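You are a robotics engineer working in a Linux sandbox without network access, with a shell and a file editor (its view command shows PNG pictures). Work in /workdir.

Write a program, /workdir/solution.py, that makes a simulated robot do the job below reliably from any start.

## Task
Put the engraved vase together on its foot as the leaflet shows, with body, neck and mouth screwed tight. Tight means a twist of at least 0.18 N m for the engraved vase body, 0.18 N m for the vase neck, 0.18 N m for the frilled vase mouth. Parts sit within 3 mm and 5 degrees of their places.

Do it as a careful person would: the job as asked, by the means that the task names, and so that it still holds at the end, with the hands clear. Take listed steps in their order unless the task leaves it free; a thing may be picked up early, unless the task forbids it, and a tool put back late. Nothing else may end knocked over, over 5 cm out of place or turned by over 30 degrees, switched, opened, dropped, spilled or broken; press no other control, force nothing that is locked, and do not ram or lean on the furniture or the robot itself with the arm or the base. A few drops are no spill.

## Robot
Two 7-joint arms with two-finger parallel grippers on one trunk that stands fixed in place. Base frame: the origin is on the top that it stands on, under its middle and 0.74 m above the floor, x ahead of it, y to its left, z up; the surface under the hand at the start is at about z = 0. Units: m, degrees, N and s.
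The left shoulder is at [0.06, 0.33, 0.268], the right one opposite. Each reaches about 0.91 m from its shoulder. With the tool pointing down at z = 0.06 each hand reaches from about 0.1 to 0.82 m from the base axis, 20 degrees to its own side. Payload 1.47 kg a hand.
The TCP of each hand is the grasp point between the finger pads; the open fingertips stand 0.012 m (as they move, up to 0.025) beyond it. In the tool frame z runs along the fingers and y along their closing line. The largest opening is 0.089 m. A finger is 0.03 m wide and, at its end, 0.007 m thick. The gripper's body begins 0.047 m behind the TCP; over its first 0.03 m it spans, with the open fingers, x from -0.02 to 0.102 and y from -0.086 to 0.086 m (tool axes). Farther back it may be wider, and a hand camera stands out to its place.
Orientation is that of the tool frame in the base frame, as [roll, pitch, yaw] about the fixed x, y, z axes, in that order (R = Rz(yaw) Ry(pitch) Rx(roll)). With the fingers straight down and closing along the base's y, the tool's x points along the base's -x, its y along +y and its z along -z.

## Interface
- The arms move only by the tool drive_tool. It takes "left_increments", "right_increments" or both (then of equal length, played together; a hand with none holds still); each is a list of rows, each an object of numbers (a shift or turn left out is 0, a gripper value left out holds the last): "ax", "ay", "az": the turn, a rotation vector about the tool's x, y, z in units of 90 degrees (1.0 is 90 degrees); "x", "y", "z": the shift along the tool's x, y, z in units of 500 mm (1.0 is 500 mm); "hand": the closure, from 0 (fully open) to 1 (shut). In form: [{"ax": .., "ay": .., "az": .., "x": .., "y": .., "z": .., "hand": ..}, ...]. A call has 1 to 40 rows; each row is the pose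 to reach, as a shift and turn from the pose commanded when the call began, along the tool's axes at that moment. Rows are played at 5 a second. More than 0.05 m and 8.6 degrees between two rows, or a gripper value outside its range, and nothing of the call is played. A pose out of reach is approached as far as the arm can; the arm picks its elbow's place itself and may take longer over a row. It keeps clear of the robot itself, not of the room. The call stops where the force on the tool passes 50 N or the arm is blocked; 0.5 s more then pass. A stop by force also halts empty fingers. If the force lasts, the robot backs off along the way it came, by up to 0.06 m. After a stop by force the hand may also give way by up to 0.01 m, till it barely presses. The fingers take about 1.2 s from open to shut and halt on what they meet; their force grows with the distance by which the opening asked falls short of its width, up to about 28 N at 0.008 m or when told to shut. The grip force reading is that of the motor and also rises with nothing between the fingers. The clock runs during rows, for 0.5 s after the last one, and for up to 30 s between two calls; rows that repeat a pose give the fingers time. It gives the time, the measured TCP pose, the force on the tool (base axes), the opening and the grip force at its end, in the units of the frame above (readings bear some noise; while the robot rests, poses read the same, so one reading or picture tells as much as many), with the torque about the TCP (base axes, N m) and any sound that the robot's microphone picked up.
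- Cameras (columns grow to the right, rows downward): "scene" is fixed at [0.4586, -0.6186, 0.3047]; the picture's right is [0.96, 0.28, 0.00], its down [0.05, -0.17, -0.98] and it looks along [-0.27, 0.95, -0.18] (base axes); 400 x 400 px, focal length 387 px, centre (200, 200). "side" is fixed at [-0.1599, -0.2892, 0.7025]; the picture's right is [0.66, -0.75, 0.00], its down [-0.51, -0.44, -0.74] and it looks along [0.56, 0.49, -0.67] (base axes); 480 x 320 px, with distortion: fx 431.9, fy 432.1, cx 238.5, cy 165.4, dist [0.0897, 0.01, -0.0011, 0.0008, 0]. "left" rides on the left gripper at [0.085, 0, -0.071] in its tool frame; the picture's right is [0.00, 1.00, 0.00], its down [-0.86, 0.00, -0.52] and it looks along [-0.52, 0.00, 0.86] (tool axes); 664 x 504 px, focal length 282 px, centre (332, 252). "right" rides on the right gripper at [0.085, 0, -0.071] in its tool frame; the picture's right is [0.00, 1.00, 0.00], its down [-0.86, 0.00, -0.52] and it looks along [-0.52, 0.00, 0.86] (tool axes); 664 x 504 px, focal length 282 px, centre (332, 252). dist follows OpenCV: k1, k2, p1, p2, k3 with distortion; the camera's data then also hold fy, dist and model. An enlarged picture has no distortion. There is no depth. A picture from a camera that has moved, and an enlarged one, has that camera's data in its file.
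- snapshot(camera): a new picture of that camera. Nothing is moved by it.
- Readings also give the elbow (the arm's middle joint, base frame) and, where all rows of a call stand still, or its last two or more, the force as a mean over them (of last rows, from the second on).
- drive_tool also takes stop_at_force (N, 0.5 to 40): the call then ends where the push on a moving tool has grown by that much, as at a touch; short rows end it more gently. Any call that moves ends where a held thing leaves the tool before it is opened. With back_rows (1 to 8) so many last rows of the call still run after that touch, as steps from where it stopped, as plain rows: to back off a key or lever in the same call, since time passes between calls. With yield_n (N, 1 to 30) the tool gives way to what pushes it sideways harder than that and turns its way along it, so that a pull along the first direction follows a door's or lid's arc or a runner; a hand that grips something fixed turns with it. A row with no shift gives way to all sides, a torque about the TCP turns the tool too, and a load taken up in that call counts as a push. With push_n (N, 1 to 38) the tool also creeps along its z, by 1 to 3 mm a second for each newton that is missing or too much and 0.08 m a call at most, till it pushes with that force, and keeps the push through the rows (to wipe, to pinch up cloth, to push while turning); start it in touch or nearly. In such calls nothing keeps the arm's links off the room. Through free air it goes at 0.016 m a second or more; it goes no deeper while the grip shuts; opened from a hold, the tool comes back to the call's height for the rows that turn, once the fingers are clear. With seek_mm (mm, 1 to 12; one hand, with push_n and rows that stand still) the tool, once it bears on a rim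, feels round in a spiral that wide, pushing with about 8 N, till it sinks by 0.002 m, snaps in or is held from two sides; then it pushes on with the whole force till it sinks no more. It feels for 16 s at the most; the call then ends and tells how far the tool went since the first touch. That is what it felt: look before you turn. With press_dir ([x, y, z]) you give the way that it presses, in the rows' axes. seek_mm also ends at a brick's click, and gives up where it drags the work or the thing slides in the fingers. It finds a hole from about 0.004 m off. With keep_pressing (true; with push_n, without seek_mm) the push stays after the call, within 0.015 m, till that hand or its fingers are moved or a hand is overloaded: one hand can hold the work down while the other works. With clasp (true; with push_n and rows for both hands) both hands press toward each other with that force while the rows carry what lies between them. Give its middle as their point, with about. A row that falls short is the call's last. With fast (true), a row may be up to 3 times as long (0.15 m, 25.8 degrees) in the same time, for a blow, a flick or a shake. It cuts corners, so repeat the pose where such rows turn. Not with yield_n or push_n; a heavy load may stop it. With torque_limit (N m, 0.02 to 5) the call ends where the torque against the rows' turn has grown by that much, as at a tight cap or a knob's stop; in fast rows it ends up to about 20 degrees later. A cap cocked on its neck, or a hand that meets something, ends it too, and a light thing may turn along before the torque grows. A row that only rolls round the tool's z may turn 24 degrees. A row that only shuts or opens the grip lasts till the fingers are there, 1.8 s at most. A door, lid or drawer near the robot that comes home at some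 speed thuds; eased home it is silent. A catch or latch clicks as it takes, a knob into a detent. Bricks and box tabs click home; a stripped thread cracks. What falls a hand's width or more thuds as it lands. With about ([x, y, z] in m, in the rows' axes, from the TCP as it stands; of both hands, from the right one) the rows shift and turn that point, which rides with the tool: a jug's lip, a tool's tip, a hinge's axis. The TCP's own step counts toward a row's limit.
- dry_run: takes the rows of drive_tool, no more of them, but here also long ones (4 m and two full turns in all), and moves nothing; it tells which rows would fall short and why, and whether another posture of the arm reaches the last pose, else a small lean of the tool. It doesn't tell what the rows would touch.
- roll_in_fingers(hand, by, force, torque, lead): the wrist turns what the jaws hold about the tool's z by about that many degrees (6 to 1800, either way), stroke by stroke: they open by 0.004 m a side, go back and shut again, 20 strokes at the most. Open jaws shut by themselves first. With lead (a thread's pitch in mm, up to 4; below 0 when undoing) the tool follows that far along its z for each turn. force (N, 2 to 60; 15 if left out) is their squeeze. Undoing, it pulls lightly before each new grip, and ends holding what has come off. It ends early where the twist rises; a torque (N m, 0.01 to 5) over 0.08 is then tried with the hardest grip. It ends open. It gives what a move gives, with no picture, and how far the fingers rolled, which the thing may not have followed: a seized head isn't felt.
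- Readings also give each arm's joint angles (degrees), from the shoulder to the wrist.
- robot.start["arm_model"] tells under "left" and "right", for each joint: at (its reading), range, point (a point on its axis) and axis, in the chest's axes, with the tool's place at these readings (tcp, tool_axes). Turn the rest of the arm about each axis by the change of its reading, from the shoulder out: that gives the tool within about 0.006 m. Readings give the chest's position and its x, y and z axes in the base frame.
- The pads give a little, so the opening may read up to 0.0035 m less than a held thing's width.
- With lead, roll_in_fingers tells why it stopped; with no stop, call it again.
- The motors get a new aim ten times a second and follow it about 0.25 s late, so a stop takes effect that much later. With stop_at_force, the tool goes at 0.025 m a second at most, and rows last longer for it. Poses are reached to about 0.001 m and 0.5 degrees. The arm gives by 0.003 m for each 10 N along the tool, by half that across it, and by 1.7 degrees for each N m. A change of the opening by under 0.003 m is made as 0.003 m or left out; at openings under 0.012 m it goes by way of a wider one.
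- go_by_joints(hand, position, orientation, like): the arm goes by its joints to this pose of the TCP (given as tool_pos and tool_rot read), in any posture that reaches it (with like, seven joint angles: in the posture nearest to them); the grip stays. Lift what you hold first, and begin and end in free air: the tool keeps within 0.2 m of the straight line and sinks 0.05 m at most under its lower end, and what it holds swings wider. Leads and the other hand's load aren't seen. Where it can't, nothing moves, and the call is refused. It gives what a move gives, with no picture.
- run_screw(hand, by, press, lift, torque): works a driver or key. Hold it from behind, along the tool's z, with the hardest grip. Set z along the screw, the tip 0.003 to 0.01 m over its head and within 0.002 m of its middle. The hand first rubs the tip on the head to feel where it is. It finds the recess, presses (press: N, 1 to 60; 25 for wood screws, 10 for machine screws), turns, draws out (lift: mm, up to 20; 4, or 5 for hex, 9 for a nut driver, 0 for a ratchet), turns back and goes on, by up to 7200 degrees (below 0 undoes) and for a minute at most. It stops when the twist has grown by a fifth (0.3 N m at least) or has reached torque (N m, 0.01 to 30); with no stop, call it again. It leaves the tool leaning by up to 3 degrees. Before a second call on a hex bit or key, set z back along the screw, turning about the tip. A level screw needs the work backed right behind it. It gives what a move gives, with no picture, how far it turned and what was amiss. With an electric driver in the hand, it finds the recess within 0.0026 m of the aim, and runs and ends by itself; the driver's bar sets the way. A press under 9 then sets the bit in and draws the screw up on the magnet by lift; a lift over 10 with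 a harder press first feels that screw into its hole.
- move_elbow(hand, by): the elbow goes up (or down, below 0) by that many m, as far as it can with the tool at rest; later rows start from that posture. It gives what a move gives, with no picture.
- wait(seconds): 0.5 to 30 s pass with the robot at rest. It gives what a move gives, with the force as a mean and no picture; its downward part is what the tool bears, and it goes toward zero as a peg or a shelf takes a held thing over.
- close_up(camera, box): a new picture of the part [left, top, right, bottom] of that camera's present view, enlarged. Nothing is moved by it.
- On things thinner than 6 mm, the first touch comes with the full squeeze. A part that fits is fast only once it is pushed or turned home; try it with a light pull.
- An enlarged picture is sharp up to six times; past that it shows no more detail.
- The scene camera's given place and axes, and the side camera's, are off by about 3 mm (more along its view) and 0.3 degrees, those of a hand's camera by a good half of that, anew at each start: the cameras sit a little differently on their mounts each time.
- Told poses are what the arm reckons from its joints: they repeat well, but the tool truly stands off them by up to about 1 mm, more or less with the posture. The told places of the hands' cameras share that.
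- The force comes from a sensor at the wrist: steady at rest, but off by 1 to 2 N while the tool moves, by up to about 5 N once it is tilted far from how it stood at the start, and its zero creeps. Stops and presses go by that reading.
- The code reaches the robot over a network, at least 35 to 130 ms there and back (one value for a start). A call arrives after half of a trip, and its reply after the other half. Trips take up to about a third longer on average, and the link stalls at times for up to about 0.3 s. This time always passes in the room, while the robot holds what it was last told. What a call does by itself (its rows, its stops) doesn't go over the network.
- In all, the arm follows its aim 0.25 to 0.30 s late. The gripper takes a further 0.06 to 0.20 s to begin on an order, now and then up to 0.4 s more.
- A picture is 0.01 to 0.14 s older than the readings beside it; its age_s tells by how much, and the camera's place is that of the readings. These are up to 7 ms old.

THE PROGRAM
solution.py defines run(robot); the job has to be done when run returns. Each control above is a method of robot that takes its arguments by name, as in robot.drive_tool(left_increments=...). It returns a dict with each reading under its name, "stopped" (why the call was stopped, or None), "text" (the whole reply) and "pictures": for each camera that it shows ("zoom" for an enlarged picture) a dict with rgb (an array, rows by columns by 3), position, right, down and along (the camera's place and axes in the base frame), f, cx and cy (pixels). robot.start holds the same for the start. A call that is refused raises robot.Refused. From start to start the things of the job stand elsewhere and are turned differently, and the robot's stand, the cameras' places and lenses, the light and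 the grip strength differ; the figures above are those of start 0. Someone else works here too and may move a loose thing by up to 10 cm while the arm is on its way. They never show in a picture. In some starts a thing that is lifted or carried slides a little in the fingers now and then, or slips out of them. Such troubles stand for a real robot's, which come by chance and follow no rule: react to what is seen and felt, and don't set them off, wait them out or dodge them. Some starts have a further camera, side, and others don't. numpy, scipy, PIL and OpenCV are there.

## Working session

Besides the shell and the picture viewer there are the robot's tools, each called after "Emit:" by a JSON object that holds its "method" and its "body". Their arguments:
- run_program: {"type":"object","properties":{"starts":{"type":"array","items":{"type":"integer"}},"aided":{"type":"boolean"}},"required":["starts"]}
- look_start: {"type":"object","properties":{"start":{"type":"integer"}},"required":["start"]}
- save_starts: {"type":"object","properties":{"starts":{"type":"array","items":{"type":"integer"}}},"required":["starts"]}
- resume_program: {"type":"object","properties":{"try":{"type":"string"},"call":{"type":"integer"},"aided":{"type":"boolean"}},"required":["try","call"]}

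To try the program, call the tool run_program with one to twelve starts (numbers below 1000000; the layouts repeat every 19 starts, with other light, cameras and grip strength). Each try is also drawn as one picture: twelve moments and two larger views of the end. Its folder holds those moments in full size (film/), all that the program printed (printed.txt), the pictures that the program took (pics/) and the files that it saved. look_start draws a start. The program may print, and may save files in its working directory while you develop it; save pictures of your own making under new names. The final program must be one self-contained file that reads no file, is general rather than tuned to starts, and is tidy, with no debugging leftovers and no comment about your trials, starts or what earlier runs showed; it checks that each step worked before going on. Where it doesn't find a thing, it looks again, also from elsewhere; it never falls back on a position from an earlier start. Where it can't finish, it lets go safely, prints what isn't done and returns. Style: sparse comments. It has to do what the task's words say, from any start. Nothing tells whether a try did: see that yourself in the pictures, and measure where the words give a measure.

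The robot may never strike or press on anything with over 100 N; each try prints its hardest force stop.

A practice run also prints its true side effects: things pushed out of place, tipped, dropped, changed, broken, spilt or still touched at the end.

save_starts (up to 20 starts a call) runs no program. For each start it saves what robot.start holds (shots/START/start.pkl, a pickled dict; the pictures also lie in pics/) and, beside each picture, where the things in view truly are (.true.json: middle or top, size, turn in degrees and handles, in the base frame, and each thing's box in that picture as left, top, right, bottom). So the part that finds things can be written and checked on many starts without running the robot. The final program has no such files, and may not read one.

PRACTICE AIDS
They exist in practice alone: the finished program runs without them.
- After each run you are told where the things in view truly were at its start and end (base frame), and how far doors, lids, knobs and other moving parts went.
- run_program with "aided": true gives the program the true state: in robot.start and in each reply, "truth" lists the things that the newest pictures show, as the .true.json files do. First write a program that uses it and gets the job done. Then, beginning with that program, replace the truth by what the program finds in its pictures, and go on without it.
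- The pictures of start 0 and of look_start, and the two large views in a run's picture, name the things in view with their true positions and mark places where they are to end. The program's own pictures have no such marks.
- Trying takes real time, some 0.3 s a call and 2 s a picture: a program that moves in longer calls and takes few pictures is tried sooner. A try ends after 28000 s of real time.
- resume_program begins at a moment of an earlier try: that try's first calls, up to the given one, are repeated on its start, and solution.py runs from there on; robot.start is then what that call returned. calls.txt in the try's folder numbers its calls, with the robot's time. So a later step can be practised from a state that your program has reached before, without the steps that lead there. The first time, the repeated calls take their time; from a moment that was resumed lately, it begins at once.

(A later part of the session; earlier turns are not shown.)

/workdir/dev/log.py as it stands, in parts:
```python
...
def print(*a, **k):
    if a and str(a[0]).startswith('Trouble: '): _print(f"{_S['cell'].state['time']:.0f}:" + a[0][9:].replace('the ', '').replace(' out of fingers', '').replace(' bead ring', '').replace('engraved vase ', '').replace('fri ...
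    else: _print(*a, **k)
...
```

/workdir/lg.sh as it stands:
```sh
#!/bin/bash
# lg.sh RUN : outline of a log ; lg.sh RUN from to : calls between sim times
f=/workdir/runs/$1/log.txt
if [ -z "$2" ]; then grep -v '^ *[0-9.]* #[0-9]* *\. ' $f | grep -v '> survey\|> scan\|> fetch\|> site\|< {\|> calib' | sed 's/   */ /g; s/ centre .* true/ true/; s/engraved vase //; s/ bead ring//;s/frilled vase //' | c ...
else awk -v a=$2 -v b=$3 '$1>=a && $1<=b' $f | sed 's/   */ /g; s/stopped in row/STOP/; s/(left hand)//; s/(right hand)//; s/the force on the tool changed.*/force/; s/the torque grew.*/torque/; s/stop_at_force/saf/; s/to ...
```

```bash
cd /workdir && grep -n "no clear way" runs/055_start502/log.txt | cut -c1-160; t=$(grep "no clear way" runs/055_start502/log.txt | head -1 | awk '{print $1}'); W=190 ./lg.sh 055_start502 $(python3 -c "print($t-22, $t+95)") | sed 's/ F=.*w=/ w=/' | cut -c1-150 | head -80; awk -v a=$t '$1>a-25 && $1<a+95' runs/055_start502/joints.txt | awk '{print $1,$2,"|",$17,$18,$19,$20,$21,$22,$23}'
```

```text
424:  658.3 #413      !! hold_body NoWay('no clear way for the right arm') 
425:  658.3 #413  > recover  vase neck  no clear way for the right arm
438:  700.4 #422      !! hold_body NoWay('no clear way for the right arm') 
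439:  700.4 #422  > recover  vase neck  no clear way for the right arm
 641.1 #400 . l n32 d=[0. 0. 0.] az=260.0 {'push_n': 4} -> [451.1 -78.5 215.6] [179.8,-0.5,-178.3] j7=124 w=25.9 g=21.0 
 642.3 #401 . l n1 d=[0. 0. 0.] az=0.0 w=49 -> [451.3 -78.7 214.6] [179.8,-0.5,-178.3] j7=124 w=49.1 g=0.1 
 643.4 #402 . l n2 d=[ -0. 0. -49.9] az=0.0 -> [451.2 -79.6 264.5] [179.8,-0.5,-178.4] j7=124 w=49.1 g=0.3 
 645.7 #403 . l n8 d=[0. 0. 0.] az=-144.4 -> [451.7 -78.9 264.2] [179.8,0.5,-33.6] j7=-16 w=49.1 g=0.0 
 647.8 #405 . l n6 d=[0. 0. 0.] az=-114.3 -> [451.1 -79.5 265. ] [-179.4,-0.2,80.5] j7=-127 w=49.1 g=0.0 
 647.8 #406 [48] look_down vase neck ([450.6 -77.8 173.9] [ 0. -0.001 1. ]) [0.83,0.83,0.83] centre [450.6 -77.8 198.4] true ([0.45,-0.079,0.198],-30.
 647.8 #406 YAWS vase neck {'foot': (138,19.0),'body': (26,105.0),'neck': (-30,198.0),'mout': (46,20.0)}
 647.8 #406 > tighten vase neck
 650.6 #407 . l n1 d=[0. 0. 0.] az=0.0 w=89 -> [451.1 -79.4 264.8] [-179.4,-0.2,80.6] j7=-127 w=88.7 g=0.1 
 651.7 #408 . l go_by -> [450.7 -77.9 272.3] [-179.9,0.2,73.8] j7=-121 w=88.7 g=0.0 
 653.5 #409 . l n6 d=[0. 0. 0.] az=100.5 -> [450.8 -77.1 272.2] [-179.9,0.0,-27.1] j7=-22 w=88.7 g=0.0 
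 655.5 #411 . l n6 d=[0. 0. 0.] az=-107.8 -> [450.3 -77.6 272. ] [-179.9,0.2,81.1] j7=-128 w=88.7 g=0.1 
 655.5 #412 [49] look_down vase neck ([450.7 -77.7 174.1] [ 0.001 -0. 1. ]) [0.83,0.83,0.83] centre [450.7 -77.8 198.6] true ([0.45,-0.079,0.198],-30.
 655.5 #412 YAWS vase neck {'foot': (138,19.0),'body': (26,105.0),'neck': (-30,198.0),'mout': (46,20.0)}
 658.3 #413 . r n1 d=[0. 0. 0.] az=0.0 w=89 -> [ 268.2 -691.7 241.1] [179.9,-1.9,-60.1] j7=0 w=88.7 g=0.1 
 658.3 #413 !! hold_body NoWay('no clear way for the right arm') 
 658.3 #413 > recover vase neck no clear way for the right arm
 658.3 #413 > survey 
 688.0 #414 . l go_by -> [339.4 100.2 439.9] [179.9,-8.0,-0.1] j7=-42 w=88.7 g=0.1 
 688.0 #415 > scan left 
 688.0 #415 < {'frilled va': [289.0,191.8],'small bead': [356.0,54.8]} [0.51 0.101 0. ]
 688.0 #415 > tighten vase neck
 690.9 #416 . l n1 d=[0. 0. 0.] az=0.0 w=89 -> [339.6 99.8 439.9] [179.9,-7.9,0.0] j7=-42 w=88.7 g=0.0 
 695.0 #417 . l go_by -> [450.4 -78.3 271.8] [179.9,0.0,-166.2] j7=120 w=88.7 g=0.0 
 697.0 #418 . l n7 d=[0. 0. 0.] az=-139.6 -> [450.2 -78.2 271.4] [179.8,0.1,-26.6] j7=-17 w=88.7 g=0.0 
 699.0 #420 . l n6 d=[0. 0. 0.] az=-113.4 -> [450. -78.1 272.2] [179.8,0.1,87.2] j7=-128 w=88.7 g=0.1 
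 699.0 #421 [50] look_down vase neck ([450.7 -77.8 174.1] [ 0.001 -0.001 1. ]) [0.82,0.82,0.82] centre [450.7 -77.8 198.6] true ([0.45,-0.079,0.198],-
 699.0 #421 YAWS vase neck {'foot': (138,19.0),'body': (26,105.0),'neck': (-30,198.0),'mout': (46,20.0)}
 700.4 #422 . r n1 d=[0. 0. 0.] az=0.0 w=89 -> [ 268.3 -691.7 241.1] [179.9,-1.9,-60.0] j7=0 w=88.7 g=0.0 
 700.4 #422 !! hold_body NoWay('no clear way for the right arm') 
 700.4 #422 > recover vase neck no clear way for the right arm
 700.4 #422 > survey 
 722.5 #423 . l go_by -> [464.4 182. 390.1] [176.0,1.4,43.1] j7=-65 w=88.7 g=0.0 
 724.6 #424 . l go_by -> [339.3 380.4 439.5] [179.9,-7.8,-0.1] j7=-1 w=88.7 g=0.1 
 724.6 #425 > scan left 
 724.6 #429 < {'small bead': [356.0,54.8],'frilled va': [286.2,193.4]} [0.51 0.101 0. ]
 724.6 #429 > tighten vase neck
 730.3 #430 . r n1 d=[0. 0. 0.] az=0.0 w=89 -> [ 268.4 -691.5 241.1] [179.9,-1.9,-60.0] j7=0 w=88.7 g=0.1 
 732.8 #431 . l go_by -> [267.7 691.3 241.2] [-179.9,-1.9,60.2] j7=-0 w=88.7 g=0.0 
 735.7 #432 . r go_by -> [ 438.2 -304.1 283.9] [-169.2,-2.0,98.9] j7=-96 w=88.7 g=0.0 
 737.9 #433 . r go_by -> [451.1 -78.5 271.7] [-179.9,0.2,152.9] j7=-120 w=88.7 g=0.1 
 740.6 #434 . r n6 d=[0. 0. 0.] az=100.4 -> [450.5 -77.8 271.5] [-179.9,0.2,52.6] j7=-20 w=88.7 g=0.1 
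 742.6 #436 . r n6 d=[0. 0. 0.] az=-109.7 -> [450.8 -78.1 271.8] [179.9,-0.2,162.3] j7=-130 w=88.7 g=0.2 
 742.6 #437 [51] look_down vase neck ([451.2 -79.5 174.4] [0.001 0.001 1. ]) [0.78,0.78,0.78] centre [451.2 -79.4 198.9] true ([0.45,-0.079,0.198],-30
 742.6 #437 YAWS vase neck {'foot': (138,19.0),'body': (26,105.0),'neck': (-30,198.0),'mout': (46,20.0)}
 744.0 #438 . l n1 d=[0. 0. 0.] az=0.0 w=89 -> [268.2 690.9 241.3] [-179.9,-1.9,60.1] j7=-0 w=88.7 g=0.0 
650.6 left | 43.4 17.4 3.3 87.5 -0.8 75.1 120.5
658.3 left | 41.7 -23.8 1.0 106.7 -4.9 91.1 42.2
690.9 left | 44.6 17.5 2.0 87.3 -0.6 75.2 -119.6
700.4 left | 40.9 -11.4 -19.6 102.4 -0.9 85.3 64.7
722.5 left | 13.1 -40.9 -13.2 117.2 -8.9 95.0 1.0
730.3 left | -58.4 -11.9 -1.5 127.9 -0.5 62.1 0.5
732.8 right | 3.7 -10.0 -0.4 116.8 0.9 84.1 -95.9
735.7 right | 19.3 -2.4 13.3 112.3 0.4 70.0 -120.4
744.0 left | -9.8 4.2 19.7 133.2 -37.3 78.2 68.3
```

```bash
cd /workdir && cmp solution.py runs/058_start527/solution.py && md5sum solution.py && cat runs/058_*/printed.txt | sed 's/the [a-z ]* slipped/a part slipped/' | sort | uniq -c
```

```text
69fb5fd063d57516c89ad0be8be4bfa4  solution.py
     12 The vase is together and tight.
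     17 Trouble: a part slipped out of the fingers
      2 Trouble: no clear way for the right arm
      1 Trouble: the fingers missed the small bead ring
      1 Trouble: the fingers missed the wide bead ring
      2 Trouble: the fingers were held up on their way to the vase shoulder
      1 Trouble: the reeded bead ring is not where it was
      1 Trouble: the vase neck is not where it was
```

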